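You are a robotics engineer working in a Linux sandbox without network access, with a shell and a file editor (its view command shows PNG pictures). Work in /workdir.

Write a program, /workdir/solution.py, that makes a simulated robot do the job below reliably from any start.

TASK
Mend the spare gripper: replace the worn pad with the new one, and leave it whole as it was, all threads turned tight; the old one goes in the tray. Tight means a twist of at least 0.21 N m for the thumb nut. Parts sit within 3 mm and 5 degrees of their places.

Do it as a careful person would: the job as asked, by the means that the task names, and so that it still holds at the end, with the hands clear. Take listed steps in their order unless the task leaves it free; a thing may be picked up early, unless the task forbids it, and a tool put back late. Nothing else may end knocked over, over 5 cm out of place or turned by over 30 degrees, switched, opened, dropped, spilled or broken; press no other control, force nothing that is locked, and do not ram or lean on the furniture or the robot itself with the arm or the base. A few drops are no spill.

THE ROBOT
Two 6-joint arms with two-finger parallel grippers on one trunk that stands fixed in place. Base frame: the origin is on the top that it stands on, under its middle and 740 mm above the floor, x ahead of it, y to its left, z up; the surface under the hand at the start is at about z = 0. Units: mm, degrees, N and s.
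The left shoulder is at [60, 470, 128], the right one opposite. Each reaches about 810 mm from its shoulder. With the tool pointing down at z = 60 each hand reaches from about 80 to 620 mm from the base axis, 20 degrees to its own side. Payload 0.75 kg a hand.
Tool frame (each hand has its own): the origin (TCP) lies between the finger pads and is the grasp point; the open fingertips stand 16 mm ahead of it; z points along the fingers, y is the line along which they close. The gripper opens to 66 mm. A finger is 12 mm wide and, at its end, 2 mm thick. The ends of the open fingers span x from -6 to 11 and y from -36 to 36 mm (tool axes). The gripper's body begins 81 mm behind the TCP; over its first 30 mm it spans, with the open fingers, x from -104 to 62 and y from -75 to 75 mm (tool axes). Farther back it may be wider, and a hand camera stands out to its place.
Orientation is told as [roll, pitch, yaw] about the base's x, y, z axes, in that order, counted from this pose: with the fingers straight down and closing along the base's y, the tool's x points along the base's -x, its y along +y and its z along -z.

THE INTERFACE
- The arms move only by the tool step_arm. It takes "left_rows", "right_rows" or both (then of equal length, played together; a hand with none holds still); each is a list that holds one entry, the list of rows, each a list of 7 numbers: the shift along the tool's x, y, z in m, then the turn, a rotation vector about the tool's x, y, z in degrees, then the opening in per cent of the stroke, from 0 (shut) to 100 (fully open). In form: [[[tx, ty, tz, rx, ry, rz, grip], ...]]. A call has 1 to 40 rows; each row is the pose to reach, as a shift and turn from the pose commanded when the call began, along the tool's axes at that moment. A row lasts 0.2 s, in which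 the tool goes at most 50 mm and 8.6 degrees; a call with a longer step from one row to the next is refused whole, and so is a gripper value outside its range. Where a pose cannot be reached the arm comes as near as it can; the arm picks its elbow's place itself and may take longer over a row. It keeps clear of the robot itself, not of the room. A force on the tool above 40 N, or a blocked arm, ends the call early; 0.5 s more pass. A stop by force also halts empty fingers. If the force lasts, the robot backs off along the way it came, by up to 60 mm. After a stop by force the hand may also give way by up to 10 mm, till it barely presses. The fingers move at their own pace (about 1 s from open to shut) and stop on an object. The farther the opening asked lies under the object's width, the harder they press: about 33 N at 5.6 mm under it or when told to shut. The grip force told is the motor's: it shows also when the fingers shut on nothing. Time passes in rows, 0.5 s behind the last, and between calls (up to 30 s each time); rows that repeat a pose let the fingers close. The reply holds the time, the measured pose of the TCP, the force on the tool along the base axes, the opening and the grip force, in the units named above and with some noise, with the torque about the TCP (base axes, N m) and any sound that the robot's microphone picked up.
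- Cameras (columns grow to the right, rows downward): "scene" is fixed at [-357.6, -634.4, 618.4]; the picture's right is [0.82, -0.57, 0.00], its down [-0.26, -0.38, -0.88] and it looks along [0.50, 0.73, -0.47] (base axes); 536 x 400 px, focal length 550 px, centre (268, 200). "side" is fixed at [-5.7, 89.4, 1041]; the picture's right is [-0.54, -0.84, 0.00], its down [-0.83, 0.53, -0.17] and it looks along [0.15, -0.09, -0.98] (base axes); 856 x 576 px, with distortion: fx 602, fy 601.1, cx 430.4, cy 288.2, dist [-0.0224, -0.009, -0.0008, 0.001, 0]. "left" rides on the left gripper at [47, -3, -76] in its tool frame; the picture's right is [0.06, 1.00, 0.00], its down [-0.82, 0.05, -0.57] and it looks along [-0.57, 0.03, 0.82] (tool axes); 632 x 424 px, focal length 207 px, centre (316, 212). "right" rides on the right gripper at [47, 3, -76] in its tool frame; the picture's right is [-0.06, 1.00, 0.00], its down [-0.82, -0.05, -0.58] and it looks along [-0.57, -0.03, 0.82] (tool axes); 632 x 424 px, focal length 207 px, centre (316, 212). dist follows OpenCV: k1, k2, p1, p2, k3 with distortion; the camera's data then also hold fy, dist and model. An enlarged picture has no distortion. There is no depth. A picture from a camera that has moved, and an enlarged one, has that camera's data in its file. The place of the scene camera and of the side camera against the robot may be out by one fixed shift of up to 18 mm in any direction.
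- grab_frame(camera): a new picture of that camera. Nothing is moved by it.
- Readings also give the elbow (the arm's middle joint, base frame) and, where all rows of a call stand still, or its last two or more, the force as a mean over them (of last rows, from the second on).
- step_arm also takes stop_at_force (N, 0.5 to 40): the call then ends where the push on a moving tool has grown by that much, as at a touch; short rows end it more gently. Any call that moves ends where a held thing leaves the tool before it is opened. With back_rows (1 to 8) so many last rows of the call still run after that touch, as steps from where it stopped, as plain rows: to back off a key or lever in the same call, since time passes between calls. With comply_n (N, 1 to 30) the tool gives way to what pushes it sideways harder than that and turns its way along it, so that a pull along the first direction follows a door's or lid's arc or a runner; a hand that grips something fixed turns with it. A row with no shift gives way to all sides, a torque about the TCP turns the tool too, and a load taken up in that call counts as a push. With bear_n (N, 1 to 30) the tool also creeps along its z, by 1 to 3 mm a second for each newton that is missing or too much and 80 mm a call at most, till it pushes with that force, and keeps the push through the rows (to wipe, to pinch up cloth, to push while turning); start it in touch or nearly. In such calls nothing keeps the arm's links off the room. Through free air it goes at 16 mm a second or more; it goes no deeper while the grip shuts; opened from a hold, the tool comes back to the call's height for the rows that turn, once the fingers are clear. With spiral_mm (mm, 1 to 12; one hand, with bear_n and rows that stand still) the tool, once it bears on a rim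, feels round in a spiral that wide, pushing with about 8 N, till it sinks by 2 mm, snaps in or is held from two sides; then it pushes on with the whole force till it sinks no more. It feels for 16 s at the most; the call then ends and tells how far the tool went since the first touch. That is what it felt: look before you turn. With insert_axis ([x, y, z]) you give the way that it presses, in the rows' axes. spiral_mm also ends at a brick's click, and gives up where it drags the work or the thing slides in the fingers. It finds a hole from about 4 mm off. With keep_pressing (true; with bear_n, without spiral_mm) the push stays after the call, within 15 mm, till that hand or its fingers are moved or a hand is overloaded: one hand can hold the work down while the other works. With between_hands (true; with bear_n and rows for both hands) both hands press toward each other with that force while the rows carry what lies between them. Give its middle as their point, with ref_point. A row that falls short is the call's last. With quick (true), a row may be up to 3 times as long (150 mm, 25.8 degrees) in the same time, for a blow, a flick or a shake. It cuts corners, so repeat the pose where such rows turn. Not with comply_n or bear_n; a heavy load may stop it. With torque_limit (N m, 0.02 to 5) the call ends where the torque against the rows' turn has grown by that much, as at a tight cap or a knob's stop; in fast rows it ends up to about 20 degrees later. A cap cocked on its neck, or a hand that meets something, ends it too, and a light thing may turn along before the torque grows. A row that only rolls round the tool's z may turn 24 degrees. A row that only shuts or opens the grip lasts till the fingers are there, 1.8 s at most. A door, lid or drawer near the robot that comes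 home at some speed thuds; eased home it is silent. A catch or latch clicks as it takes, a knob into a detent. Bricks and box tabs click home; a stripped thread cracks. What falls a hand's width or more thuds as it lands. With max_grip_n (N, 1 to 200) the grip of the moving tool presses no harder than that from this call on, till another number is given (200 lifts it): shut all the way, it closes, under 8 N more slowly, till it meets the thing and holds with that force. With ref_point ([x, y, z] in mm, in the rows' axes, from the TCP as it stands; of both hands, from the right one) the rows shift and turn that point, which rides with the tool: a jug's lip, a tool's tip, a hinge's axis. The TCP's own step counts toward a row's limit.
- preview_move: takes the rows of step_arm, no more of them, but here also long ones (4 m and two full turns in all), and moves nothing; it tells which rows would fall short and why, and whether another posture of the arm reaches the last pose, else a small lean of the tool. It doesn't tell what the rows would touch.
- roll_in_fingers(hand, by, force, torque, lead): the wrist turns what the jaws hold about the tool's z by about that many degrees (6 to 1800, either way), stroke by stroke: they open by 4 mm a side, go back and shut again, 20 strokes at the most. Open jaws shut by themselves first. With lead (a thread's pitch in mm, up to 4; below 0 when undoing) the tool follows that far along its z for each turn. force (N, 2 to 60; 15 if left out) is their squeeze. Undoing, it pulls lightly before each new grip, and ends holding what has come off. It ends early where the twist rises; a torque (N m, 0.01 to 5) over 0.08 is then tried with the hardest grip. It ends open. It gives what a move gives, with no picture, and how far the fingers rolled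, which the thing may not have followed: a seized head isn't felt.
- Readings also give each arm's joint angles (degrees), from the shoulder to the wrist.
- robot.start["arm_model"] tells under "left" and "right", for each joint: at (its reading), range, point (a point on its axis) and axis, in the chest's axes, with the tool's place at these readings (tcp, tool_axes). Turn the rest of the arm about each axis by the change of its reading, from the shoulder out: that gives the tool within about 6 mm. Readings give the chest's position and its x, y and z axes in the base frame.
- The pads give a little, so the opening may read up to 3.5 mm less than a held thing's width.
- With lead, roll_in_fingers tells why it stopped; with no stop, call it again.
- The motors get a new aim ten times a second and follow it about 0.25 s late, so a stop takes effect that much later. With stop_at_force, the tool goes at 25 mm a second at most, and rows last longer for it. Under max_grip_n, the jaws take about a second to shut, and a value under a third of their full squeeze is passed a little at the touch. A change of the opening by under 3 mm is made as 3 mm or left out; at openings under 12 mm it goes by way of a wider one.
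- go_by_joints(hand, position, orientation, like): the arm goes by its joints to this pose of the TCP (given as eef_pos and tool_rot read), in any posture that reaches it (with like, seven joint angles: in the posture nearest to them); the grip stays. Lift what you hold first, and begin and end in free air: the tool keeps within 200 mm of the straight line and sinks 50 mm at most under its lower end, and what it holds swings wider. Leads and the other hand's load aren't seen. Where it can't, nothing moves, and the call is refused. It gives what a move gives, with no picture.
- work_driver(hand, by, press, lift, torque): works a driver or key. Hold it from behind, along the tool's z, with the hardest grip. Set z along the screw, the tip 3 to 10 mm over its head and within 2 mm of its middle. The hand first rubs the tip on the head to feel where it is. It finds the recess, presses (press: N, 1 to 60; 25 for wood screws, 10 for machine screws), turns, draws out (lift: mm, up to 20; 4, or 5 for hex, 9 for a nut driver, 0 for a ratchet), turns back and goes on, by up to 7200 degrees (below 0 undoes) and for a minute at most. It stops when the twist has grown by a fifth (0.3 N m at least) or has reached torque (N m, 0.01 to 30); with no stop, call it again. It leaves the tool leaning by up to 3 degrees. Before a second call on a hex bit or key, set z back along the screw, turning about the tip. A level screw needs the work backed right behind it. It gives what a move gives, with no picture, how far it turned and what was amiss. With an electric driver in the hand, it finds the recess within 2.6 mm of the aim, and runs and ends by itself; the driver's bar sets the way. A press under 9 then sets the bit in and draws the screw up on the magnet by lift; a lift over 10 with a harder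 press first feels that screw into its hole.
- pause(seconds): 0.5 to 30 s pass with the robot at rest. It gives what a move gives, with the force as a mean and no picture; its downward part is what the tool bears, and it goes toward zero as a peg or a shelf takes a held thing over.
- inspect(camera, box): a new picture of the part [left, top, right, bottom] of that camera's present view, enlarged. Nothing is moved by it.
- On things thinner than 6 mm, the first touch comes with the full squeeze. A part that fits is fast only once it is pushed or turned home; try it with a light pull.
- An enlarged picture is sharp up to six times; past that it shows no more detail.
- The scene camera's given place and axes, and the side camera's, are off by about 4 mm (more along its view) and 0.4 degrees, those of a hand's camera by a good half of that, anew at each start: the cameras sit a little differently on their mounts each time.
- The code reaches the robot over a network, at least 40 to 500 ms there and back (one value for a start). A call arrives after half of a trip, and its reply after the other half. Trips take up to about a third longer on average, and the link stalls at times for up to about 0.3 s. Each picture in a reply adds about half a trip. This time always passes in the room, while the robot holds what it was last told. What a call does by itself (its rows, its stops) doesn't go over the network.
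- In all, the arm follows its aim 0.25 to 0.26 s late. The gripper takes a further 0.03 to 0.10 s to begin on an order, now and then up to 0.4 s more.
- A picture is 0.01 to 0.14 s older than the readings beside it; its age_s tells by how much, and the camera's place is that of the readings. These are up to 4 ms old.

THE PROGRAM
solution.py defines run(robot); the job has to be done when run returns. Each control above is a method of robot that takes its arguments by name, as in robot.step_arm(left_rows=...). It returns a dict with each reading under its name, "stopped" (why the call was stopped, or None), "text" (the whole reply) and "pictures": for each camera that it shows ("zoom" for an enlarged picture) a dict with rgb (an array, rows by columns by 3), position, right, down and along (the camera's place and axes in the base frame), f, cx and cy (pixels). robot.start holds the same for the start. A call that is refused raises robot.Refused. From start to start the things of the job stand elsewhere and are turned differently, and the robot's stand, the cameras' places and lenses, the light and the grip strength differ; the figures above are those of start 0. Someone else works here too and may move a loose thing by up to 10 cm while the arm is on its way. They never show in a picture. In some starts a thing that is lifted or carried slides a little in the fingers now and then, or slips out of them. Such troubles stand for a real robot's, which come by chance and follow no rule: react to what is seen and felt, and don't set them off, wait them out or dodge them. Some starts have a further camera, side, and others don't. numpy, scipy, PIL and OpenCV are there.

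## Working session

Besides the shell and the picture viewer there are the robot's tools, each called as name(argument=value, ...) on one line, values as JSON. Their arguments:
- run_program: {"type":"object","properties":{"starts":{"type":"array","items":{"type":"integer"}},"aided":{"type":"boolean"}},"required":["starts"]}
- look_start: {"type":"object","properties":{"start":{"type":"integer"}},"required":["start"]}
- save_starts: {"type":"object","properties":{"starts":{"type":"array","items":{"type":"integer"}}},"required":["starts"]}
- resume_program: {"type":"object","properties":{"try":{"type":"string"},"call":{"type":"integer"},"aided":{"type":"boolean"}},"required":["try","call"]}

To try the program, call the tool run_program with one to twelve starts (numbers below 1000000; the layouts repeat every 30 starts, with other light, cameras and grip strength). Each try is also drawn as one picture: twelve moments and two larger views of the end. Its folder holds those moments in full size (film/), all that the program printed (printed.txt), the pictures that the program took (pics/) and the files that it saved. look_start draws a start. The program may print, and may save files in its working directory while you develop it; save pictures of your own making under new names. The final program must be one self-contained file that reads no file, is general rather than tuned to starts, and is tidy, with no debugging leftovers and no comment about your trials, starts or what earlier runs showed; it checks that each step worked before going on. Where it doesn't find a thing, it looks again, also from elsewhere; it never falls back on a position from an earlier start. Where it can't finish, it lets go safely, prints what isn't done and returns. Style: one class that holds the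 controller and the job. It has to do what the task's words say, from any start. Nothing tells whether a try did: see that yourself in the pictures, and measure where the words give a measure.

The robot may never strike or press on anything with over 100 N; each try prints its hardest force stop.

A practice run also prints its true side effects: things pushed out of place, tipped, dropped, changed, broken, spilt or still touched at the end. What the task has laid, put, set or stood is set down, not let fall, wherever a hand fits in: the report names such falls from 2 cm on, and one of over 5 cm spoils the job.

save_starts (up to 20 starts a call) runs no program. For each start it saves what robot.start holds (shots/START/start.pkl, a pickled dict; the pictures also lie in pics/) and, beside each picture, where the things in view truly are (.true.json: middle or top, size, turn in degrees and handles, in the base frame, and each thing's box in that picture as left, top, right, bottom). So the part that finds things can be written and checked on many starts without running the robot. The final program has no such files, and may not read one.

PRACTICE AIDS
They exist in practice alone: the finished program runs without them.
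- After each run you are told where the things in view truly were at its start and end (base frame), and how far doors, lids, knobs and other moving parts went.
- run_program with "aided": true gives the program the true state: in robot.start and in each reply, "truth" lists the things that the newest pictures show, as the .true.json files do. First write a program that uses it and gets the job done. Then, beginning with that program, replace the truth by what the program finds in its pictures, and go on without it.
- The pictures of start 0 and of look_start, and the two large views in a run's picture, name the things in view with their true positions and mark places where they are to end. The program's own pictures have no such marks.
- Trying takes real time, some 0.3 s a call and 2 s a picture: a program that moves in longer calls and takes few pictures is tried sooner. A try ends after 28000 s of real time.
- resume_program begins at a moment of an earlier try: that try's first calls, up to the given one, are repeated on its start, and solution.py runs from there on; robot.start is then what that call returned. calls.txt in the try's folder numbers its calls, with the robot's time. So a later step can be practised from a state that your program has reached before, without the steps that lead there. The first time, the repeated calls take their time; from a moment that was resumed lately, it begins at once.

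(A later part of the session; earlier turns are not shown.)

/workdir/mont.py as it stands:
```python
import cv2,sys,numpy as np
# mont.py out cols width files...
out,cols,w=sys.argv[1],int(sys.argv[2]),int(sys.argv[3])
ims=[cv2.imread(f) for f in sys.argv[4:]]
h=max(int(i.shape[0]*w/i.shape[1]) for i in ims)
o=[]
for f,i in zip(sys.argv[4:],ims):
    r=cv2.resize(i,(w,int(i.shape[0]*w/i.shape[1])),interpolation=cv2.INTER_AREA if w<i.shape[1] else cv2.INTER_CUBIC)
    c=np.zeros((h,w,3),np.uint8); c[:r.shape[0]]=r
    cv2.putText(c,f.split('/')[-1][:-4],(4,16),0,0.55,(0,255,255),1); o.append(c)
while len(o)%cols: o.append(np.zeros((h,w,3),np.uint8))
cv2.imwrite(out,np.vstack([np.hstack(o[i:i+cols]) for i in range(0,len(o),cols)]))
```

View /workdir/pics/a.png

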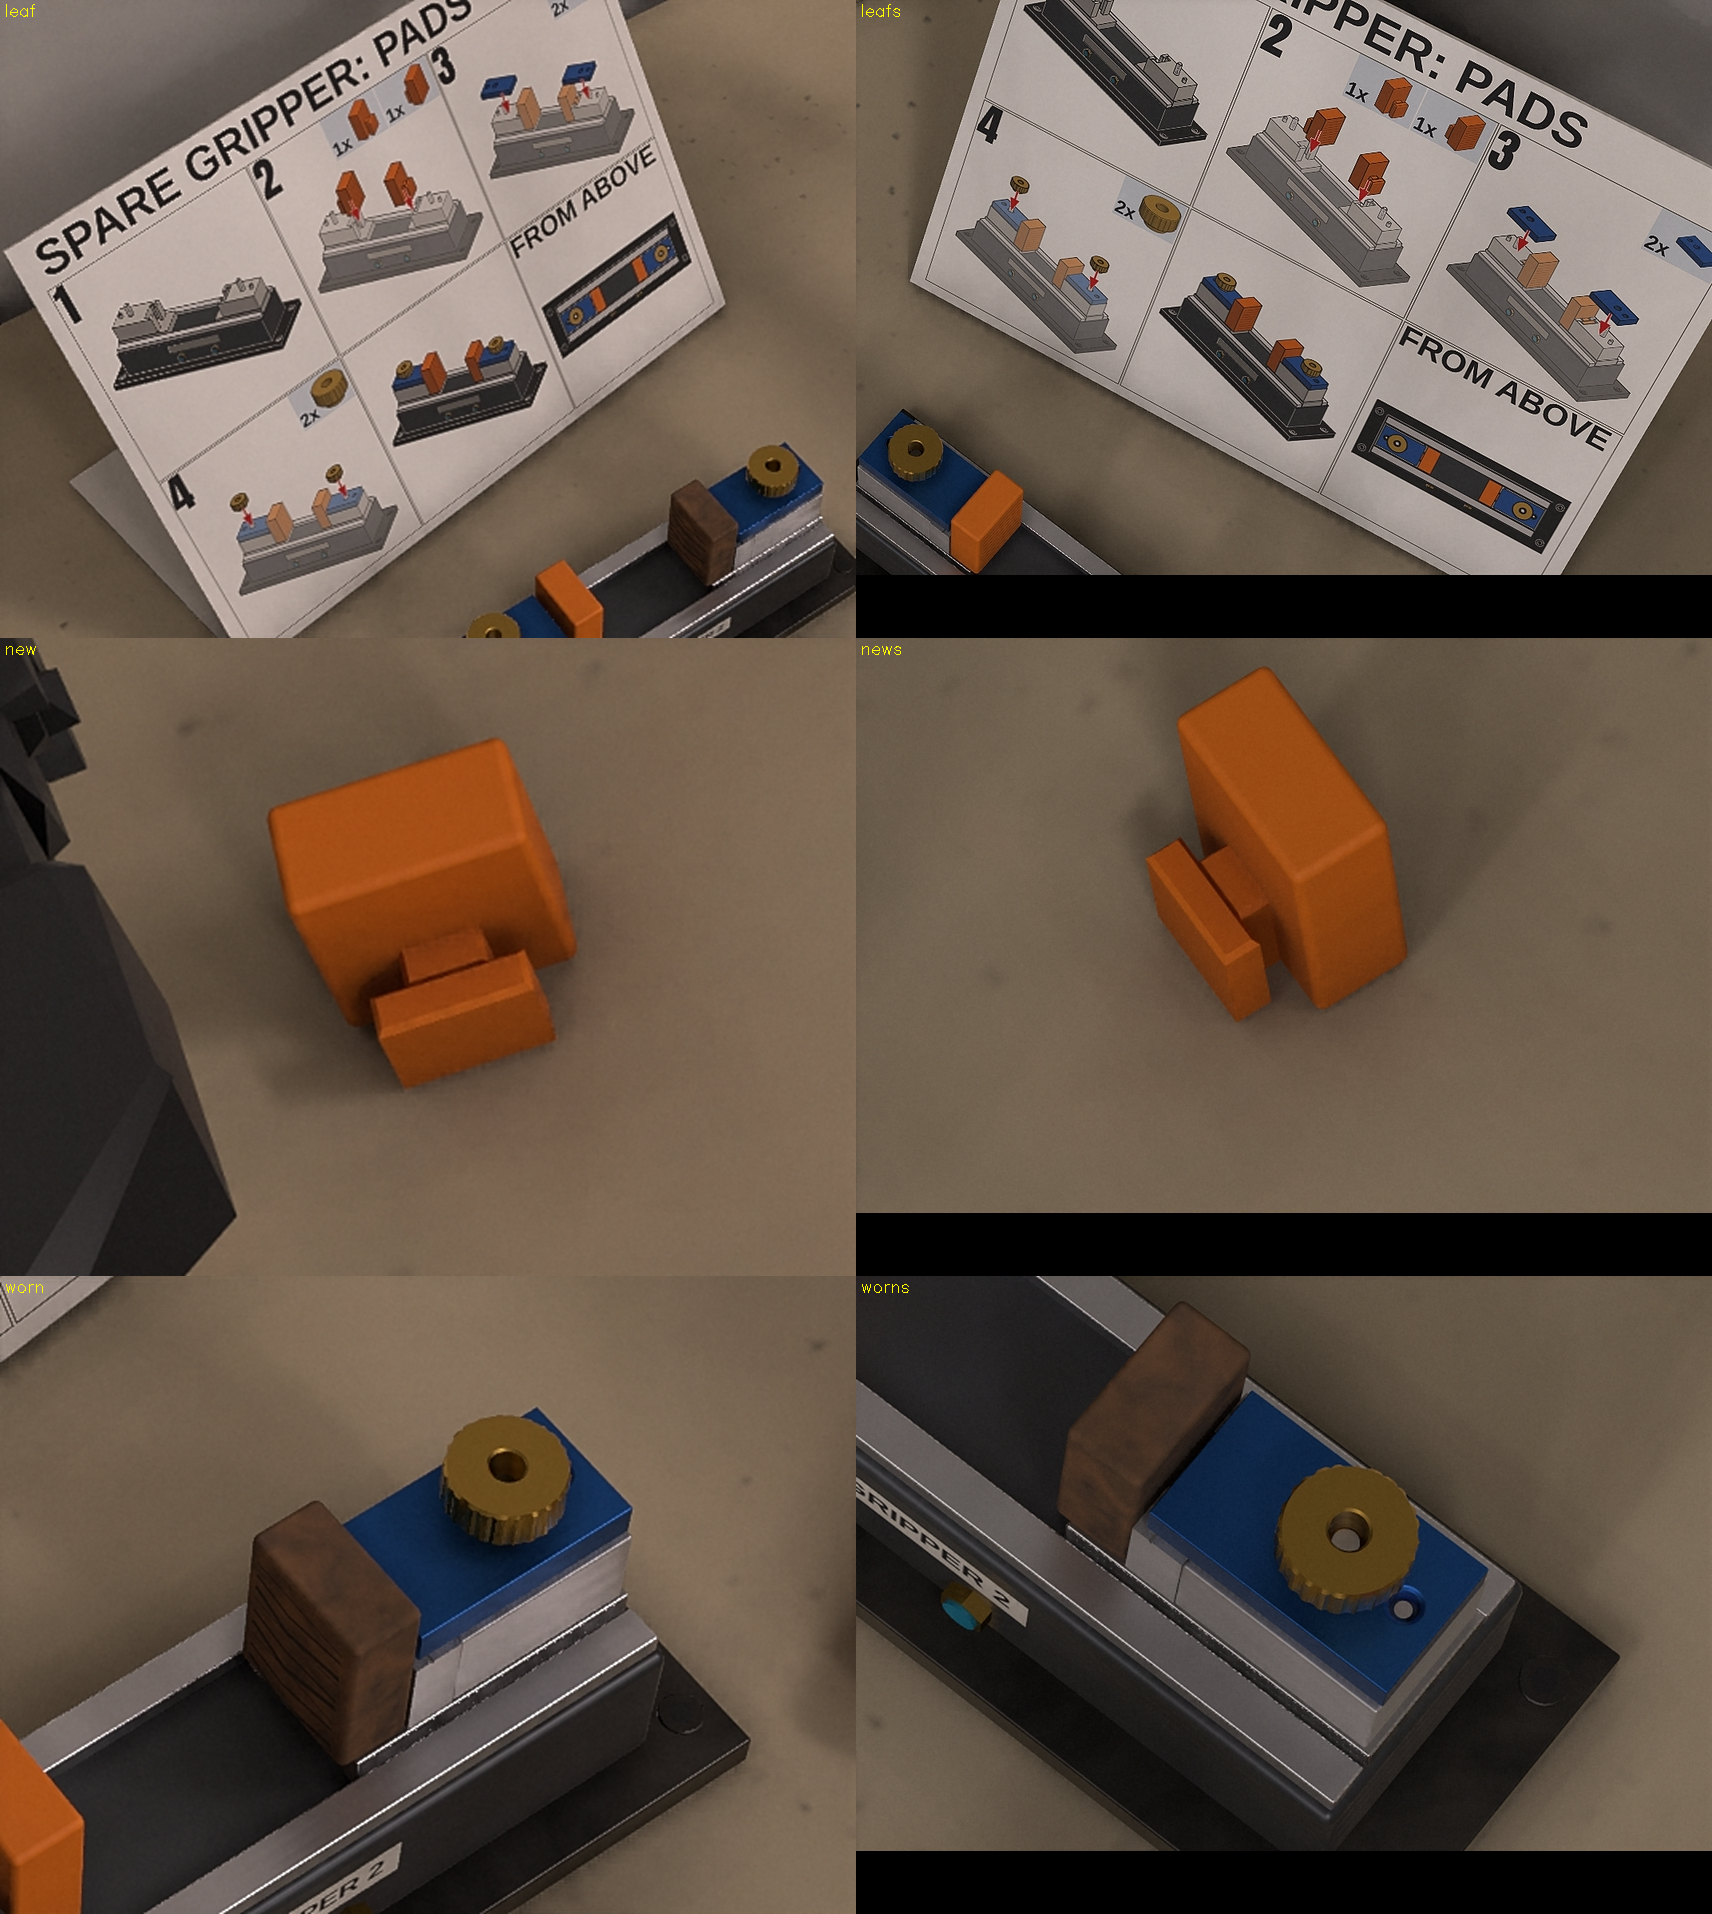

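```bash
cd /workdir; mkdir -p dev; cat > dev/base0.py <<'E'
import numpy as np, cv2, pickle, time
from scipy.spatial.transform import Rotation as Rot
R0=np.diag([-1.,1,-1])
np.set_printoptions(precision=2,suppress=True,linewidth=160)
def rpy(a): return Rot.from_euler('xyz',a,degrees=True).as_matrix()@R0
def torpy(R): return Rot.from_matrix(R@R0).as_euler('xyz',degrees=True)
def proj(p,X):
    d=np.array(X,float)-p['position']
    return np.array([d@p['right'],d@p['down']])/(d@p['along'])*p['f']+[p['cx'],p['cy']]
class C:
    def __init__(s,robot):
        s.r=robot; s.last=dict(robot.start); s.log=[]
        s.cmd={h:(np.array(s.last[h+'_eef_pos']),rpy(s.last[h+'_tool_rot'])) for h in('left','right')}
        s.grip={h:s.last[h+'_opening']/66*100 for h in s.cmd}
    def call(s,name,tag='',verbose=False,**kw):
        r=getattr(s.r,name)(**kw)
        s.last.update(r)
        s.log.append((name,tag,{k:v for k,v in kw.items()},r,{h:s.cmd[h] for h in s.cmd}))
        if verbose: print(name,tag,list(r.get('pictures',{})),r['text'])
        return r
    def show(s,h,tag=''):
        r=s.last
        print(tag,'t',r['time'],'cmd',s.cmd[h][0],torpy(s.cmd[h][1]),'read',r[h+'_eef_pos'],r[h+'_tool_rot'],'F',r[h+'_wrist_force'],r[h+'_moment'],'g',r[h+'_opening'],r[h+'_finger_force'],r['stopped'])
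    def move(s,h,p=None,R=None,grip=None,step=25,astep=6,hold=1,tag='',verbose=False,**kw):
        p0,Ra=s.cmd[h]
        p=p0 if p is None else np.array(p,float); R=Ra if R is None else R
        if grip is not None: s.grip[h]=grip
        d=Ra.T@(p-p0); w=Rot.from_matrix(Ra.T@R).as_rotvec(degrees=True)
        n=int(max(1,np.ceil(np.linalg.norm(d)/step),np.ceil(np.linalg.norm(w)/astep)))
        rows=[[*(d*k/n/1000),*(w*k/n),s.grip[h]] for k in range(1,n+1)]
        rows+=rows[-1:]*hold
        s.cmd[h]=(p,R)
        r=s.call('step_arm',tag,verbose,**{h+'_rows':[[list(map(float,x)) for x in rows]]},**kw)
        s.show(h,tag)
        return r
    def pic(s,cam,tag):
        p=s.call('grab_frame',tag,camera=cam)['pictures'][cam]
        cv2.imwrite(tag+'.png',p['rgb'][:,:,::-1]); return p
    def zoom(s,cam,box,tag):
        p=s.call('inspect',tag,camera=cam,box=[int(b) for b in box])['pictures']['zoom']
        cv2.imwrite(tag+'.png',p['rgb'][:,:,::-1]); return p
    def zoomat(s,cam,p,X,h,tag):
        u,v=proj(p,X); H,W=p['rgb'].shape[:2]; w=h*W/H
        u=np.clip(u,w,W-w); v=np.clip(v,h,H-h)
        return s.zoom(cam,[u-w,v-h,u+w,v+h],tag)
    def truth(s,name,pick=min):
        return pick([t for t in s.last['truth'] if t['name']==name],key=lambda t:t['centre'][1])
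    def save(s): pickle.dump(s.log,open('log.pkl','wb'))
E
cat > dev/e1.py <<'E'
def run(robot):
    c=C(robot); h='right'
    N=np.array(c.truth('thumb nut')['centre'])
    c.move('left',[250,330,280],rpy([0,0,-30]),verbose=True)
    c.move(h,[N[0],N[1],260],rpy([0,0,90]),verbose=True,tag='a')
    for i,z in enumerate([220,170,145]):
        c.move(h,[N[0],N[1],z],tag='z%d'%z)
        p=c.pic(h,'z%d'%z)
        c.zoomat(h,p,N+[0,15,0],70 if i<2 else 90,'zz%d'%z)
    c.move(h,[N[0],N[1],170])
    for yaw in [45,0,135]:
        c.move(h,R=rpy([0,0,yaw]),tag='y%d'%yaw); p=c.pic(h,'y%d'%yaw); c.zoomat(h,p,N+[0,15,0],80,'zy%d'%yaw)
    c.call('preview_move',verbose=True,right_rows=[[[0.6,0,0,0,0,0,100]]])
    c.call('preview_move',verbose=True,right_rows=[[[0,0,0,0,0,0,100]]])
    c.call('pause',verbose=True,seconds=1)
    c.save()
E
cat dev/base0.py dev/e1.py > solution.py
```

```text
(no output)
```

run_program(starts=[1], aided=true)

```text
start 1: the program ran to its end; ended at 29 s after 24 calls; force stops 0; side effects: none; picture: runs/004_start1/film.png
truly, at the start (base frame, mm): finger pad middle [270.0, 24.0, 88.0], turned 90.0 degrees; pad keeper middle [270.0, 62.0, 93.0], turned 90.0 degrees; new pad middle [155.0, 40.0, 26.0], turned -143.0 degrees; pad keeper middle [270.0, -122.0, 93.0], turned -90.0 degrees; thumb nut middle [270.0, 68.0, 107.0], turned -90.0 degrees; thumb nut middle [270.0, -128.0, 107.0], turned -90.0 degrees; worn pad middle [270.0, -84.0, 88.0], turned -90.0 degrees; scrap tray top [287.0, -290.0, 4.0], turned -88.0 degrees; tray middle [287.0, -290.0, 15.0], turned -88.0 degrees; leaflet middle [551.0, -60.0, 133.0], turned -95.0 degrees
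truly, at the end (base frame, mm): finger pad middle [270.0, 24.0, 88.0], turned 90.0 degrees; pad keeper middle [270.0, 62.0, 93.0], turned 90.0 degrees; new pad middle [155.0, 40.0, 26.0], turned -143.0 degrees; pad keeper middle [270.0, -122.0, 93.0], turned -90.0 degrees; thumb nut middle [270.0, 68.0, 107.0], turned -90.0 degrees; thumb nut middle [270.0, -128.0, 107.0], turned -90.0 degrees; worn pad middle [270.0, -84.0, 88.0], turned -90.0 degrees; scrap tray top [287.0, -290.0, 4.0], turned -88.0 degrees; tray middle [287.0, -290.0, 15.0], turned -88.0 degrees; leaflet middle [551.0, -60.0, 133.0], turned -95.0 degrees; work gloves middle [602.0, 409.0, 13.0], turned -102.0 degrees
0.3]
right_moment: [-0.03, -0.02, -0.03]
right_opening: 66.0
right_finger_force: 0.0
right_joint angles: [58.2, 8.5, 0.0, 72.6, -0.2, 98.6, -31.5]
right_elbow: [113.9, -381.9, 416.0]
right joints allow a turn about the tool's z of: [200.0, -140.0]
chest position: [-0.1, 0.0, 128.1]
chest axes: [[1.0, 0.0, 0.0], [0.0, 1.0, 0.0], [0.0, 0.0, 1.0]]
a t 6.8 cmd [ 270. -128.  260.] [ 0.  0. 90.] read [271.6, -129.5, 262.3] [-0.3, -0.2, 89.7] F [0.4, -0.6, -0.3] [-0.03, -0.02, -0.03] g 66.0 0.0 None
z220 t 8.2 cmd [ 270. -128.  220.] [ 0.  0. 90.] read [272.8, -127.3, 219.7] [-0.1, 0.1, 89.8] F [0.8, 1.8, 0.5] [-0.04, 0.0, -0.01] g 66.0 0.1 None
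z170 t 10.2 cmd [ 270. -128.  170.] [ 0.  0. 90.] read [272.1, -128.2, 173.7] [-0.4, -0.4, 89.8] F [0.3, 1.1, 1.6] [-0.01, 0.0, -0.02] g 66.0 0.1 None
z145 t 12.1 cmd [ 270. -128.  145.] [ 0.  0. 90.] read [272.8, -126.9, 149.7] [-0.5, -0.5, 89.9] F [1.5, 0.2, 1.4] [-0.03, 0.02, -0.03] g 66.0 0.1 None
 t 14.0 cmd [ 270. -128.  170.] [ 0.  0. 90.] read [270.6, -130.5, 162.5] [0.5, 1.1, 89.9] F [0.8, -0.5, -1.0] [0.02, -0.02, 0.02] g 66.0 0.0 None
y45 t 16.5 cmd [ 270. -128.  170.] [ 0.  0. 45.] read [271.5, -128.6, 165.4] [-0.5, 0.5, 45.2] F [2.2, 1.3, 0.9] [-0.02, 0.04, 0.03] g 66.0 0.0 None
y0 t 19.7 cmd [ 270. -128.  170.] [0. 0. 0.] read [271.3, -128.4, 165.7] [-0.7, 0.0, 0.2] F [1.3, 1.6, 0.4] [0.01, 0.02, 0.03] g 66.0 0.1 None
y135 t 26.2 cmd [ 270. -128.  170.] [  0.   0. 135.] read [270.6, -128.9, 166.4] [0.7, 0.4, 134.5] F [-0.4, -0.1, 0.0] [0.02, -0.02, -0.01] g 66.0 0.0 None
preview_move  [] right hand would fall short: row 1 (row 1: the arm is stretched; short by 113.0 mm and 0.0 degrees; no clear posture reaches the last pose from here)
preview_move  [] every row is in reach
pause  [] time: 29.2
left_eef_pos: [248.8, 331.0, 278.9]
left_tool_rot: [-0.4, -0.4, -29.8]
left_wrist_force: [-0.1, 0.3, -0.3]
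left_mean force: [0.6, -0.64, 0.23]
left_moment: [0.01, 0.0, 0.01]
left_opening: 66.0
left_finger_force: 0.1
left_joint angles: [36.1, -23.1, 0.0, 103.3, 0.3, 99.4, 6.2]
left_elbow: [9.0, 506.9, 427.0]
right_eef_pos: [270.7, -128.7, 166.7]
right_tool_rot: [0.6, 0.4, 134.5]
right_wrist_force: [0.5, 0.0, -0.9]
right_mean force: [0.01, 0.12, -0.63]
right_moment: [0.02, 0.0, 0.02]
right_opening: 66.0
right_finger_force: 0.0
right_joint angles: [58.5, 9.3, 0.0, 89.8, -0.3, 81.6, -76.1]
right_elbow: [115.8, -378.2, 414.0]
chest position: [-0.1, 0.0, 128.1]
chest axes: [[1.0, 0.0, 0.0], [0.0, 1.0, 0.0], [0.0, 0.0, 1.0]]
```

```bash
cd /workdir; R=runs/004_start1; head -c 1500 $R/printed.txt | head -3; python3 mont.py pics/a.png 3 632 $R/z220.png $R/z170.png $R/z145.png $R/zz220.png $R/zz170.png $R/zz145.png $R/zy45.png $R/zy0.png $R/zy135.png
```

```text
step_arm  [] time: 2.9
left_eef_pos: [249.8, 329.4, 279.9]
left_tool_rot: [-0.3, -0.6, -29.9]
```

View /workdir/pics/a.png

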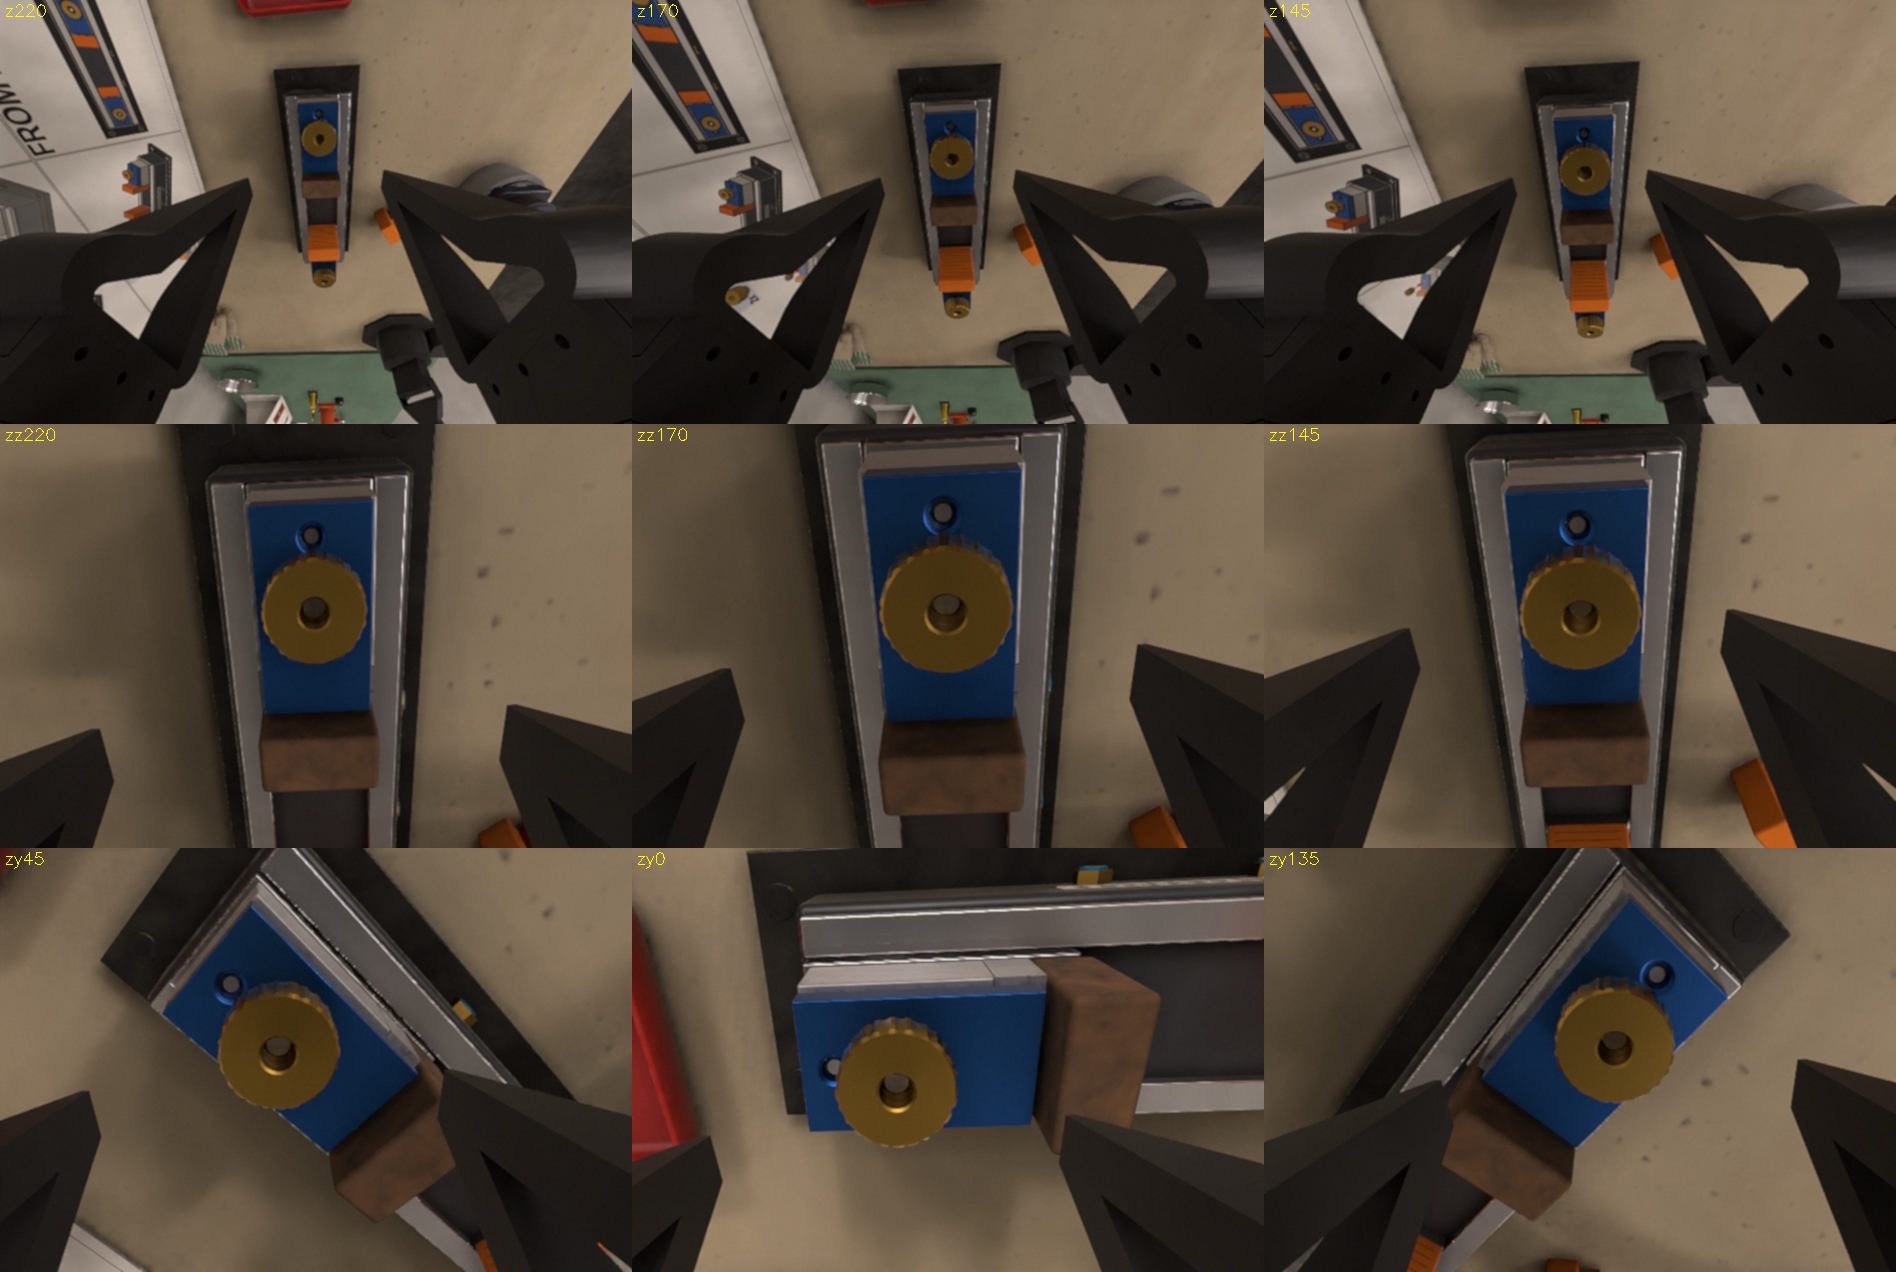

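```bash
cd /workdir; cat > dev/meas.py <<'E'
import numpy as np, cv2, pickle
from scipy.spatial.transform import Rotation as Rot
from scipy.optimize import least_squares
np.set_printoptions(precision=2,suppress=True,linewidth=160)
def load(run): return pickle.load(open(f'/workdir/runs/{run}/log.pkl','rb'))
def pics(log):
    o={}
    for n,tag,kw,r,cmd in log:
        for k,p in r.get('pictures',{}).items(): o[tag]=p
    return o
def grid(p,box,scale,out,step=10):
    x0,y0,x1,y1=box
    im=p['rgb'][y0:y1,x0:x1,::-1].astype(float)
    im=np.clip((im/255)**0.7*255*1.15,0,255).astype(np.uint8)
    im=cv2.resize(im,None,fx=scale,fy=scale,interpolation=cv2.INTER_CUBIC)
    for x in range(-(-x0//step)*step,x1,step):
        u=int((x-x0+.5)*scale); cv2.line(im,(u,0),(u,12 if x%50 else 24),(0,255,255),1)
        if x%50==0: cv2.putText(im,str(x),(u+2,34),0,.45,(0,255,255),1)
    for y in range(-(-y0//step)*step,y1,step):
        v=int((y-y0+.5)*scale); cv2.line(im,(0,v),(12 if y%50 else 24,v),(0,255,255),1)
        if y%50==0: cv2.putText(im,str(y),(26,v+4),0,.45,(0,255,255),1)
    cv2.imwrite(out,im)
E
python3 - <<'E'
import sys; sys.path.insert(0,'dev')
from meas import *
L=load('004_start1'); P=pics(L)
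for k,p in P.items(): print(k,p['f'],p['cx'],p['cy'],p['position'],p['rgb'].shape,p['age_s'])
print([ (l[0],l[2].get('box')) for l in L if l[0]=='inspect'])
p=P['zy0']
for n,(x,y) in dict(blue=(350,220),brass=(300,250),brown=(480,220),table=(300,380),rail=(400,75),jaw=(300,130),base=(130,100),inside=(580,170),red=(15,200),finger=(580,380)).items():
    print(n,p['rgb'][y-3:y+4,x-3:x+4].reshape(-1,3).mean(0),p['rgb'][y-3:y+4,x-3:x+4].reshape(-1,3).std(0))
E
```

```text
z220 206.6 316.0 212.0 [ 269.7 -173.2  296.2] (424, 632, 3) 0.068
zz220 625.7 303.9 408.9 [ 269.7 -173.2  296.2] (424, 632, 3) 0.072
z170 206.6 316.0 212.0 [ 268.7 -174.7  249.9] (424, 632, 3) 0.072
zz170 624.8 302.4 348.1 [ 268.7 -174.7  249.8] (424, 632, 3) 0.083
z145 206.6 316.0 212.0 [ 268.8 -173.8  225.7] (424, 632, 3) 0.086
zz145 486.7 304.2 285.0 [ 268.8 -173.8  225.6] (424, 632, 3) 0.083
y45 206.6 316.0 212.0 [ 236.6 -158.3  242.2] (424, 632, 3) 0.075
zy45 546.4 267.1 333.6 [ 236.5 -158.3  242.2] (424, 632, 3) 0.066
y0 206.6 316.0 212.0 [ 224.4 -123.7  242.1] (424, 632, 3) 0.075
zy0 546.4 256.5 378.6 [ 224.4 -123.7  242.1] (424, 632, 3) 0.089
y135 206.6 316.0 212.0 [ 301.7 -162.5  243.3] (424, 632, 3) 0.065
zy135 547.5 355.8 323.3 [ 301.7 -162.5  243.4] (424, 632, 3) 0.079
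[('inspect', [216, 77, 424, 217]), ('inspect', [216, 97, 425, 237]), ('inspect', [187, 91, 455, 271]), ('inspect', [215, 86, 454, 246]), ('inspect', [219, 69, 458, 229]), ('inspect', [182, 90, 420, 250])]
blue [19.47 45.35 78.49] [0.79 0.85 0.97]
brass [95.67 69.51 25.39] [1.13 1.03 0.9 ]
brown [77.2  56.53 41.88] [1.95 1.21 1.08]
table [113.1   96.63  75.59] [1.8  1.64 1.43]
rail [92.22 82.59 77.39] [0.76 0.81 0.75]
jaw [161.49 149.78 144.02] [4.24 4.7  5.67]
base [59.04 50.84 42.12] [26.58 23.23 18.77]
inside [45.94 40.71 39.22] [0.84 1.01 0.79]
red [137.9   33.39  29.04] [14.11  4.93  4.93]
finger [30.53 25.9  21.82] [0.67 0.71 0.72]
```

```bash
cd /workdir; cat > dev/vis0.py <<'E'
import numpy as np, cv2
from scipy.spatial import ConvexHull
from scipy.spatial.transform import Rotation as Rot
from scipy.ndimage import map_coordinates, gaussian_filter1d
PAINT=dict(blue=(19,45,80),brass=(100,72,25),orange=(175,85,20),brown=(77,56,42),table=(115,98,76),steel=(120,110,104),
           black=(28,24,22),dark=(46,41,39),red=(138,30,28),finger=(30,26,22),unknown=(1,1,1))
PN=list(PAINT)
def feat(rgb):
    l=np.log(np.asarray(rgb,np.float32)+10)
    m=l.mean(-1,keepdims=True)
    return l-0.6*m
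PF=feat(np.array([PAINT[k] for k in PN]))
def pose(p=(0,0,0),R=None):
    T=np.eye(4); T[:3,3]=p
    if R is not None: T[:3,:3]=R
    return T
def rz(a): return Rot.from_euler('z',a,degrees=True).as_matrix()
def inv(T): return pose(-T[:3,:3].T@T[:3,3],T[:3,:3].T)
def app(T,X): return np.asarray(X,float)@T[:3,:3].T+T[:3,3]
def campose(p):
    R=np.column_stack([p['right'],p['down'],p['along']]); U,_,V=np.linalg.svd(R)
    return pose(p['position'],U@V)
def pix(p,X): return X[...,:2]/X[...,2:]*p['f']+[p['cx'],p['cy']]
def hull(pts,paint):
    eq=np.unique(ConvexHull(pts).equations.round(6),axis=0)
    return dict(planes=eq,paint=PN.index(paint),P=np.zeros((0,3)),D=np.zeros((0,3)),r=0)
def box(xs,ys,zs,paint,r=0.,name=''):
    lim=np.array([xs,ys,zs],float); lim.sort(1)
    g=lambda l:[(x,y,z) for x in l[0] for y in l[1] for z in l[2]]
    core=lim+[r,-r]
    pts=g(lim) if r==0 else [np.array(q)+r*np.array(d)/np.linalg.norm(d) for q in g(core) for d in np.ndindex(3,3,3) if (d:=np.array(d)-1).any()] if False else g(lim)
    if r:
        pts=[]
        for q in g(core):
            for k in range(3):
                for s in(-1,1):
                    e=np.zeros(3); e[k]=s*r; pts.append(np.array(q)+e)
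    s=hull(np.array(pts,float),paint); P=[];D=[]
    for a in range(3):
        b,c=(a+1)%3,(a+2)%3; L=core[a,1]-core[a,0]; n=int(np.clip(L/1.5,3,50))
        for u in core[b]:
            for v in core[c]:
                q=np.zeros((n,3)); q[:,a]=core[a,0]+L*(np.arange(n)+.5)/n; q[:,b]=u; q[:,c]=v
                P.append(q); D.append(np.tile(np.eye(3)[a],(n,1)))
    s.update(P=np.vstack(P),D=np.vstack(D),r=r,name=name,mid=lim.mean(1)); return s
def cyl(x,y,r,zs,paint,name=''):
    n=int(np.clip(r*4,20,60)); a=np.arange(n)*2*np.pi/n
    ring=np.stack([x+r*np.cos(a),y+r*np.sin(a),0*a],1); P=np.vstack([ring+[0,0,z] for z in zs])
    s=hull(P,paint); s.update(P=P,D=np.tile(np.stack([-np.sin(a),np.cos(a),0*a],1),(2,1)),name=name,mid=np.array([x,y,np.mean(zs)])); return s
def cast(scene,rays):
    """scene: [(solids, T cam<-obj)]; rays with z=1. Depth, paint and solid index of first hit."""
    depth=np.full(len(rays),np.inf); paint=np.full(len(rays),PN.index('unknown')); idx=np.full(len(rays),-1); k=0
    for solids,T in scene:
        o=inv(T)[:3,3]; d=rays@T[:3,:3]
        for s in solids:
            A=s['planes']; den=d@A[:,:3].T; num=-(A[:,:3]@o+A[:,3])
            with np.errstate(divide='ignore',invalid='ignore'): t=num/den
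            t0=np.where(den<0,t,-np.inf).max(1); t1=np.where(den>=0,t,np.inf).min(1)
            hit=(t0<t1)&(t0>0)&(t0<depth)
            depth[hit]=t0[hit]; paint[hit]=s['paint']; idx[hit]=k; k+=1
    return depth,paint,idx
def outline(p,solids,T,others,gap=0.7):
    X=[];D=[];own=[];sid=[]
    eye=inv(T)[:3,3]
    for i,s in enumerate(solids):
        P=s['P']
        if not len(P): continue
        if s['r']:
            n=np.cross(s['D'],P-eye); n/=np.linalg.norm(n,axis=1)[:,None]
            n*=np.sign(((P-s['mid'])*n).sum(1))[:,None]
            ok=(n*np.sign(P-s['mid'])>=-1e-6).all(1)
            P=(P+s['r']*n)[ok]; D.append(s['D'][ok])
        else: D.append(s['D'])
        X.append(P); sid+= [i]*len(P)
    X=np.vstack(X);D=np.vstack(D);sid=np.array(sid)
    C=app(T,X); k=C[:,2]>20; X,D,C,sid=X[k],D[k],C[k],sid[k]
    u=pix(p,C); t=pix(p,app(T,X+0.1*D))-u; tl=np.linalg.norm(t,axis=1); t/=tl[:,None]+1e-12; n=t[:,::-1]*[-1,1]
    H,W=p['rgb'].shape[:2]; k=(u[:,0]>4)&(u[:,0]<W-5)&(u[:,1]>4)&(u[:,1]<H-5)&(tl*C[:,2]/p['f']>0.03)
    X,C,u,n,sid=X[k],C[k],u[k],n[k],sid[k]
    ray=np.c_[C[:,:2]/C[:,2:],np.ones(len(C))]; off=np.c_[n,np.zeros(len(n))]/C[:,2:]
    scene=[(solids,T)]+others
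    da,pa,ia=cast(scene,ray-gap*off); db,pb,ib=cast(scene,ray+gap*off)
    r=np.array([s['r'] for s in solids])[sid]
    bad=[PN.index('finger'),PN.index('unknown')]
    k=((ia==sid)^(ib==sid))&(pa!=pb)&~np.isin(pa,bad)&~np.isin(pb,bad)&(np.where(ia==sid,db,da)>C[:,2]-2.5)
    step=PF[pb]-PF[pa]
    return X[k],n[k],step[k],sid[k]
def search(p,F,u,n,step,reach):
    s=np.arange(-reach-3,reach+3.1,0.5); q=u[:,None]+n[:,None]*s[None,:,None]-0.5
    e=step/np.linalg.norm(step,axis=1)[:,None]; t=n[:,::-1]*[1,-1]
    prof=0
    for w in(-1.2,0,1.2):
        qq=(q+w*t[:,None]).astype(np.float32)
        prof=prof+(cv2.remap(F,qq[...,0],qq[...,1],cv2.INTER_LINEAR,borderMode=cv2.BORDER_REPLICATE)*e[:,None]).sum(2)/3
    g=gaussian_filter1d(prof,2.0,axis=1,order=1)*2/np.linalg.norm(step,axis=1)[:,None]
    return s[6:-6],g[:,6:-6]
def twist(v,c): return pose(c+v[:3],Rot.from_rotvec(v[3:],degrees=True).as_matrix())@pose(-c)
def fit(p,solids,T0,others,sig,centre,reaches=(30,16,8,4,3),moving=True,dbg=None):
    F=feat(p['rgb']); v=np.zeros(6); centre=np.array(centre,float); sig=np.array(sig,float)
    for it,reach in enumerate(reaches):
        T=T0@twist(v,centre)
        X,n,step,sid=outline(p,solids,T,others)
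        u=pix(p,app(T,X)); s,g=search(p,F,u,n,step,reach)
        sc=np.minimum(g,0.25)*np.exp(-0.5*(s/(0.9*reach))**2)+0.01*g
        j=np.clip(sc.argmax(1),1,len(s)-2); i=np.arange(len(j))
        for _ in range(4): j=np.clip(j+(g[i,j+1]>g[i,j])*1-(g[i,j-1]>g[i,j])*1,1,len(s)-2)
        a,b,c=g[i,j-1],g[i,j],g[i,j+1]
        ok=(b>0.035)&(b>=a)&(b>=c)
        d=s[j]+0.25*(a-c)/np.where(ok,a-2*b+c-1e-9,-1)
        goal=((u+n*d[:,None])*n).sum(1)
        res=lambda v:(pix(p,app(T0@twist(v,centre),X))*n).sum(1)-goal
        for k in range(6):
            r=res(v); J=np.stack([(res(v+1e-3*e)-r)/1e-3 for e in np.eye(6)],1)
            c=max(reach/3*0.75**k,0.8); w=ok*np.minimum(b/0.12,1)/(1+(r/c)**2)**2/(4*c)**2
            Hs=J.T@(J*w[:,None])+np.diag(1/sig**2)
            v=v-np.linalg.solve(Hs,J.T@(w*r)+v/sig**2)
    r=res(v); T=T0@twist(v,centre)
    if dbg is not None: dbg.update(u=pix(p,app(T,X)),n=n,r=r,ok=ok,sid=sid,X=X,goal=goal,cov=np.linalg.inv(Hs),v=v)
    return T,float((ok&(abs(r)<1.5)).mean())
def draw(p,d,scale=2):
    im=np.clip((p['rgb'][:,:,::-1]/255.)**0.7*290,0,255).astype(np.uint8); im=cv2.resize(im,None,fx=scale,fy=scale,interpolation=cv2.INTER_CUBIC)
    for u,n,r,ok in zip(d['u'],d['n'],d['r'],d['ok']):
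        a=tuple((u*scale*16-8).astype(int)); col=(0,255,0) if ok and abs(r)<1.5 else (0,255,255) if ok else (0,0,255)
        cv2.circle(im,a,18,col,-1,cv2.LINE_AA,4)
    return im
TABLE=[hull(np.array([(x,y,z) for x in(-900,900) for y in(-900,900) for z in(-20,0)],float),'table')]
E
cat > dev/m1.py <<'E'
import sys; sys.path.insert(0,'/workdir/dev')
from meas import *
from vis0 import *
L=load('004_start1'); P=pics(L)
def half(s):
    y=lambda a,b:(98-s*(98-a),98-s*(98-b)); c=98-s*98
    return [box((-18,18),y(-26,38),(88,98),'blue',name='keeper'),cyl(0,c,15,(104,116),'brass',name='nut'),
     box((-20,20),y(39,60.5),(62,114),'brown' if s>0 else 'orange',r=2,name='pad'),box((-19,19),y(-26,38),(62,88),'steel',name='jaw')]
S=half(1)+half(-1)
for s in S:
    if s['name']=='jaw': s['P']=s['P'][:0]
B=[box((-30,30),(-36,232),(8,60),'steel')]
ims=[]
for k in ['z220','z170','z145','y45','y0','y135']:
    p=P[k]; T0=inv(campose(p))@pose([270,-128,0]); d={}
    T,q=fit(p,S,T0,[(B,T0)],[10,10,10,4,4,4],[0,0,120],reaches=(24,16,12,8,4,3,3),dbg=d)
    print(k,q,d['v'],np.sqrt(np.diag(d['cov']))); ims.append(draw(p,d,2)[60:700,330:930])
cv2.imwrite('/workdir/pics/a.png',np.vstack([np.hstack(ims[:3]),np.hstack(ims[3:])]))
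E
python3 dev/m1.py
```

```text
Traceback (most recent call last):
  File "/workdir/dev/m1.py", line 3, in <module>
    from vis0 import *
  File "/workdir/dev/vis0.py", line 31
    pts=g(lim) if r==0 else [np.array(q)+r*np.array(d)/np.linalg.norm(d) for q in g(core) for d in np.ndindex(3,3,3) if (d:=np.array(d)-1).any()] if False else g(lim)
                                                                                                                         ^
SyntaxError: assignment expression cannot rebind comprehension iteration variable 'd'
```

```bash
cd /workdir; sed -i '31s/.*/    pts=g(lim)/' dev/vis0.py; python3 dev/m1.py
```

```text
z220 0.8168421052631579 [ 0.71  7.69 -5.2   0.71 -0.79 -1.28] [0.55 0.55 2.11 0.71 1.38 0.26]
z170 0.8173302107728337 [ 0.58  8.29 -5.37  0.9  -0.46 -1.22] [0.53 0.52 1.42 0.53 1.31 0.25]
z145 0.7878048780487805 [ 0.15  8.68 -5.71  1.44 -0.24 -1.21] [0.48 0.45 1.07 0.44 1.19 0.24]
y45 0.5079787234042553 [ 4.61  4.45 -2.37  1.51 -1.69 -0.41] [1.41 0.69 1.6  1.5  2.6  0.29]
y0 0.7041420118343196 [ 7.11  2.29 -0.82 -0.29 -0.33 -0.1 ] [0.77 0.43 1.7  0.62 0.99 0.22]
y135 0.5153203342618384 [-4.54  6.52 -0.97 -1.65  0.11 -2.48] [1.02 0.72 2.08 1.55 1.99 0.33]
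```

View /workdir/pics/a.png

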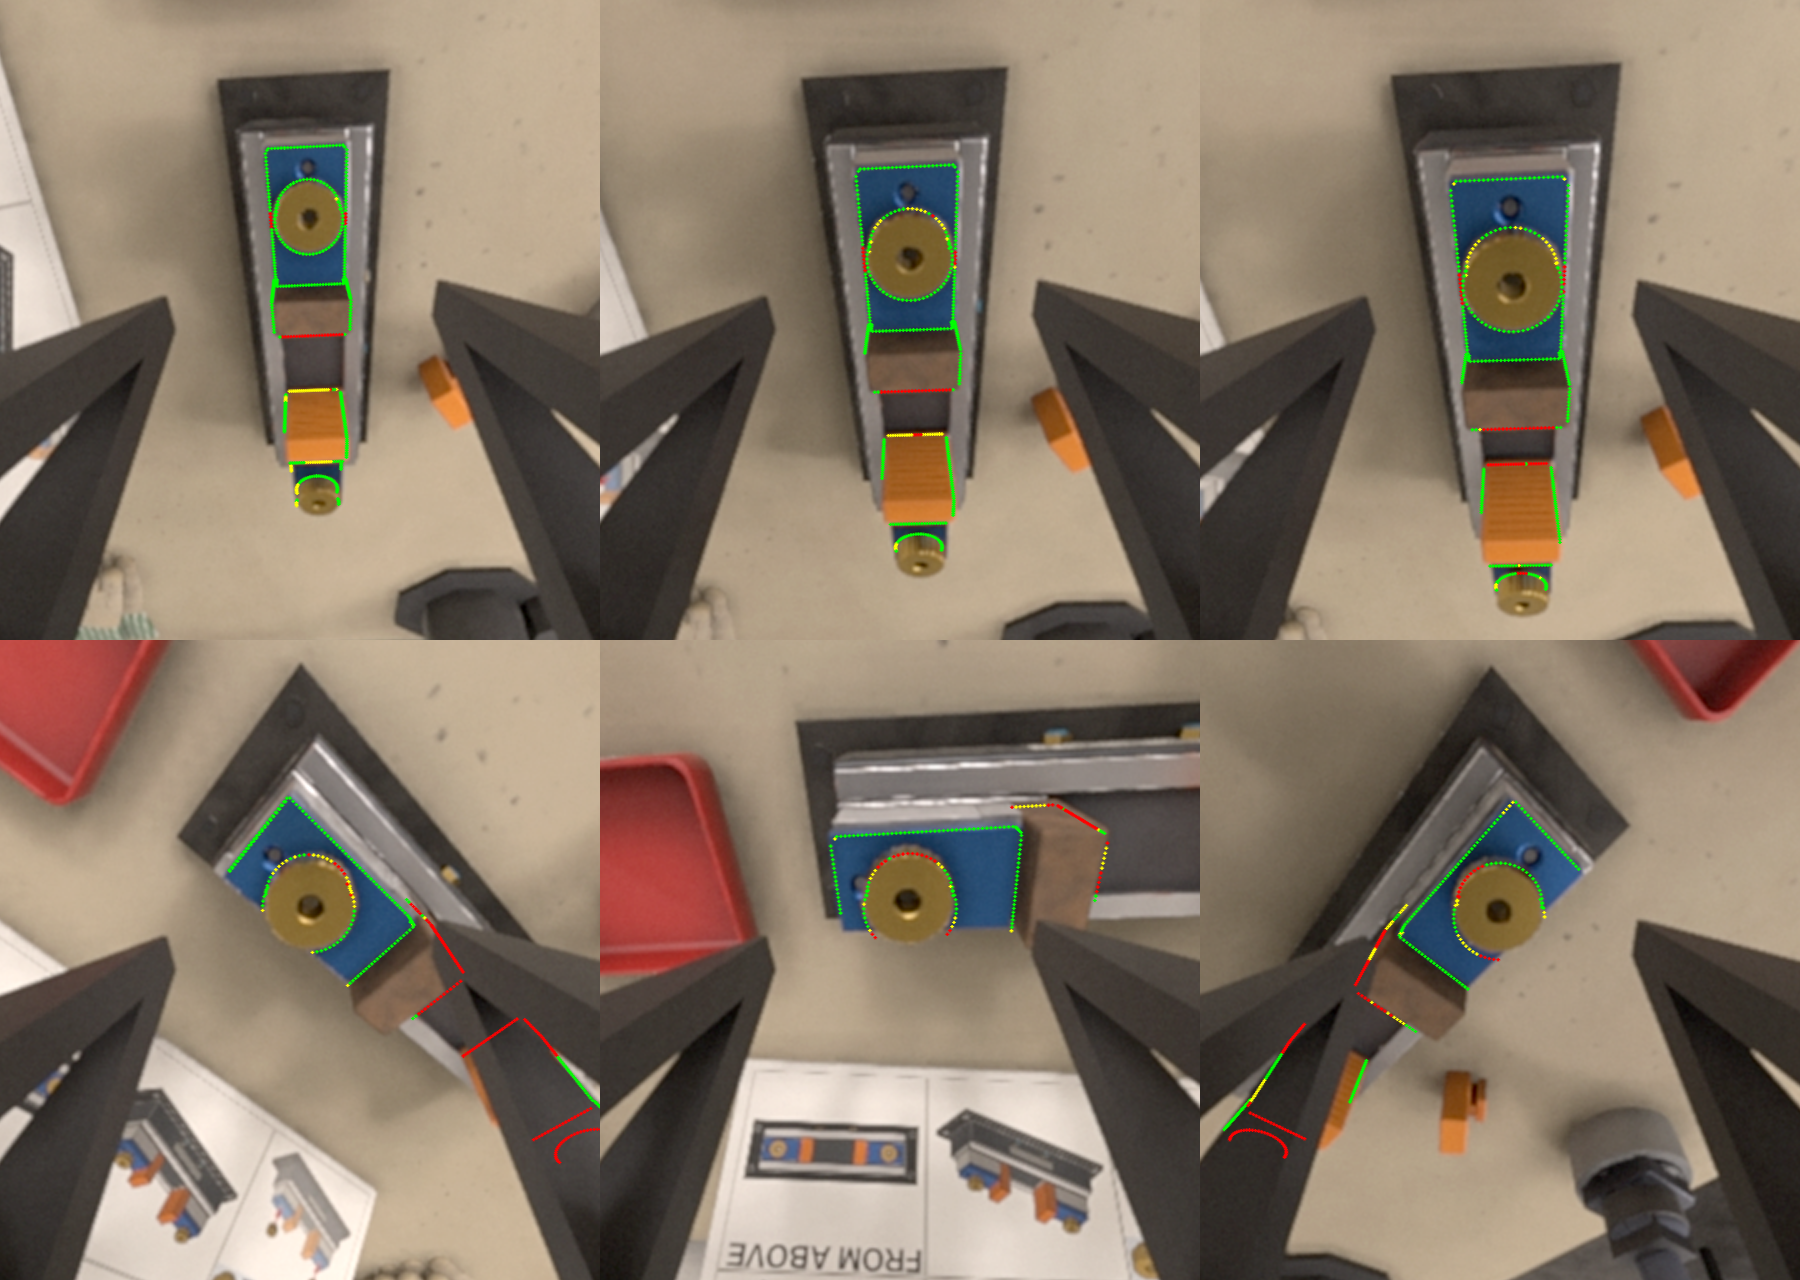

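```bash
cd /workdir; cat > dev/e2.py <<'E'
def half(s,parts):
    y=lambda a,b:(98-s*(98-a),98-s*(98-b)); c=98-s*98
    o=[box((-18,18),y(-26,38),(88,98),'blue',name='keeper'),cyl(0,c,15,(104,116),'brass',name='nut'),
     box((-20,20),y(39,60.5),(62,114),'brown' if s>0 else 'orange',r=2,name='pad')]
    return [x for x in o if x['name'] in parts]
BODY=[box((-19,19),(-26,38),(62,88),'steel'),box((-19,19),(158,222),(62,88),'steel'),box((-30,30),(-36,232),(8,60),'steel')]
def settle(c,h,p,R,n=5,tol=0.5,tag=''):
    for i in range(n):
        e=np.array(p)-c.last[h+'_eef_pos']; w=Rot.from_matrix(R@rpy(c.last[h+'_tool_rot']).T).as_rotvec(degrees=True)
        if np.linalg.norm(e)<tol and np.linalg.norm(w)<0.4: break
        c.move(h,c.cmd[h][0]+0.8*e,Rot.from_rotvec(0.8*w,degrees=True).as_matrix()@c.cmd[h][1],hold=0,tag=tag+' settle %s'%e)
def run(robot):
    c=C(robot); h='right'
    N=np.array(c.truth('thumb nut')['centre']); F=pose([N[0],N[1],0])
    c.move('left',[250,330,280],rpy([0,0,-30]))
    R=rpy([0,0,90])
    c.move(h,[N[0],N[1],260],R)
    c.move(h,[N[0],N[1],150])
    settle(c,h,[N[0],N[1],150],R)
    p=c.pic(h,'a'); d={}
    S=half(1,['keeper','nut','pad'])+half(-1,['keeper','nut','pad'])
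    T0=inv(campose(p))@F
    T,q=fit(p,S,T0,[(BODY,T0)],[10,10,10,4,4,4],[0,0,120],reaches=(24,16,12,8,4,3,3),dbg=d); print(q,d['v'])
    E=campose(p)@T@inv(F)  # read <- true
    def go(x,n=5,**k):
        X=app(E,app(F,x)); c.move(h,X+(c.cmd[h][0]-c.last[h+'_eef_pos'])*[1,1,0],**k); settle(c,h,X,R,n)
    go([0,0,135],grip=70)
    p=c.pic(h,'b'); c.zoomat(h,p,N+[0,15,0],80,'zb')
    go([0,0,119])
    p=c.pic(h,'c'); c.zoomat(h,p,N+[0,15,0],80,'zc')
    for cam in('scene','side'): c.zoomat(cam,robot.start['pictures'][cam],N+[0,0,20],45,'c'+cam)
    for i in range(4):
        r=c.call('roll_in_fingers',verbose=True,hand=h,by=-900,force=25,lead=-1.5,torque=1.0)
        print([t for t in r.get('truth',[]) if t['name']=='thumb nut'])
        p=c.pic(h,'d%d'%i)
        print([t for t in c.last.get('truth',[]) if t['name']=='thumb nut'])
        c.zoomat('scene',robot.start['pictures']['scene'],N+[0,0,20],45,'ds%d'%i)
        if r[h+'_finger_force']>3: break
    c.save()
E
cat dev/base0.py dev/vis0.py dev/e2.py > solution.py
```

```text
(no output)
```

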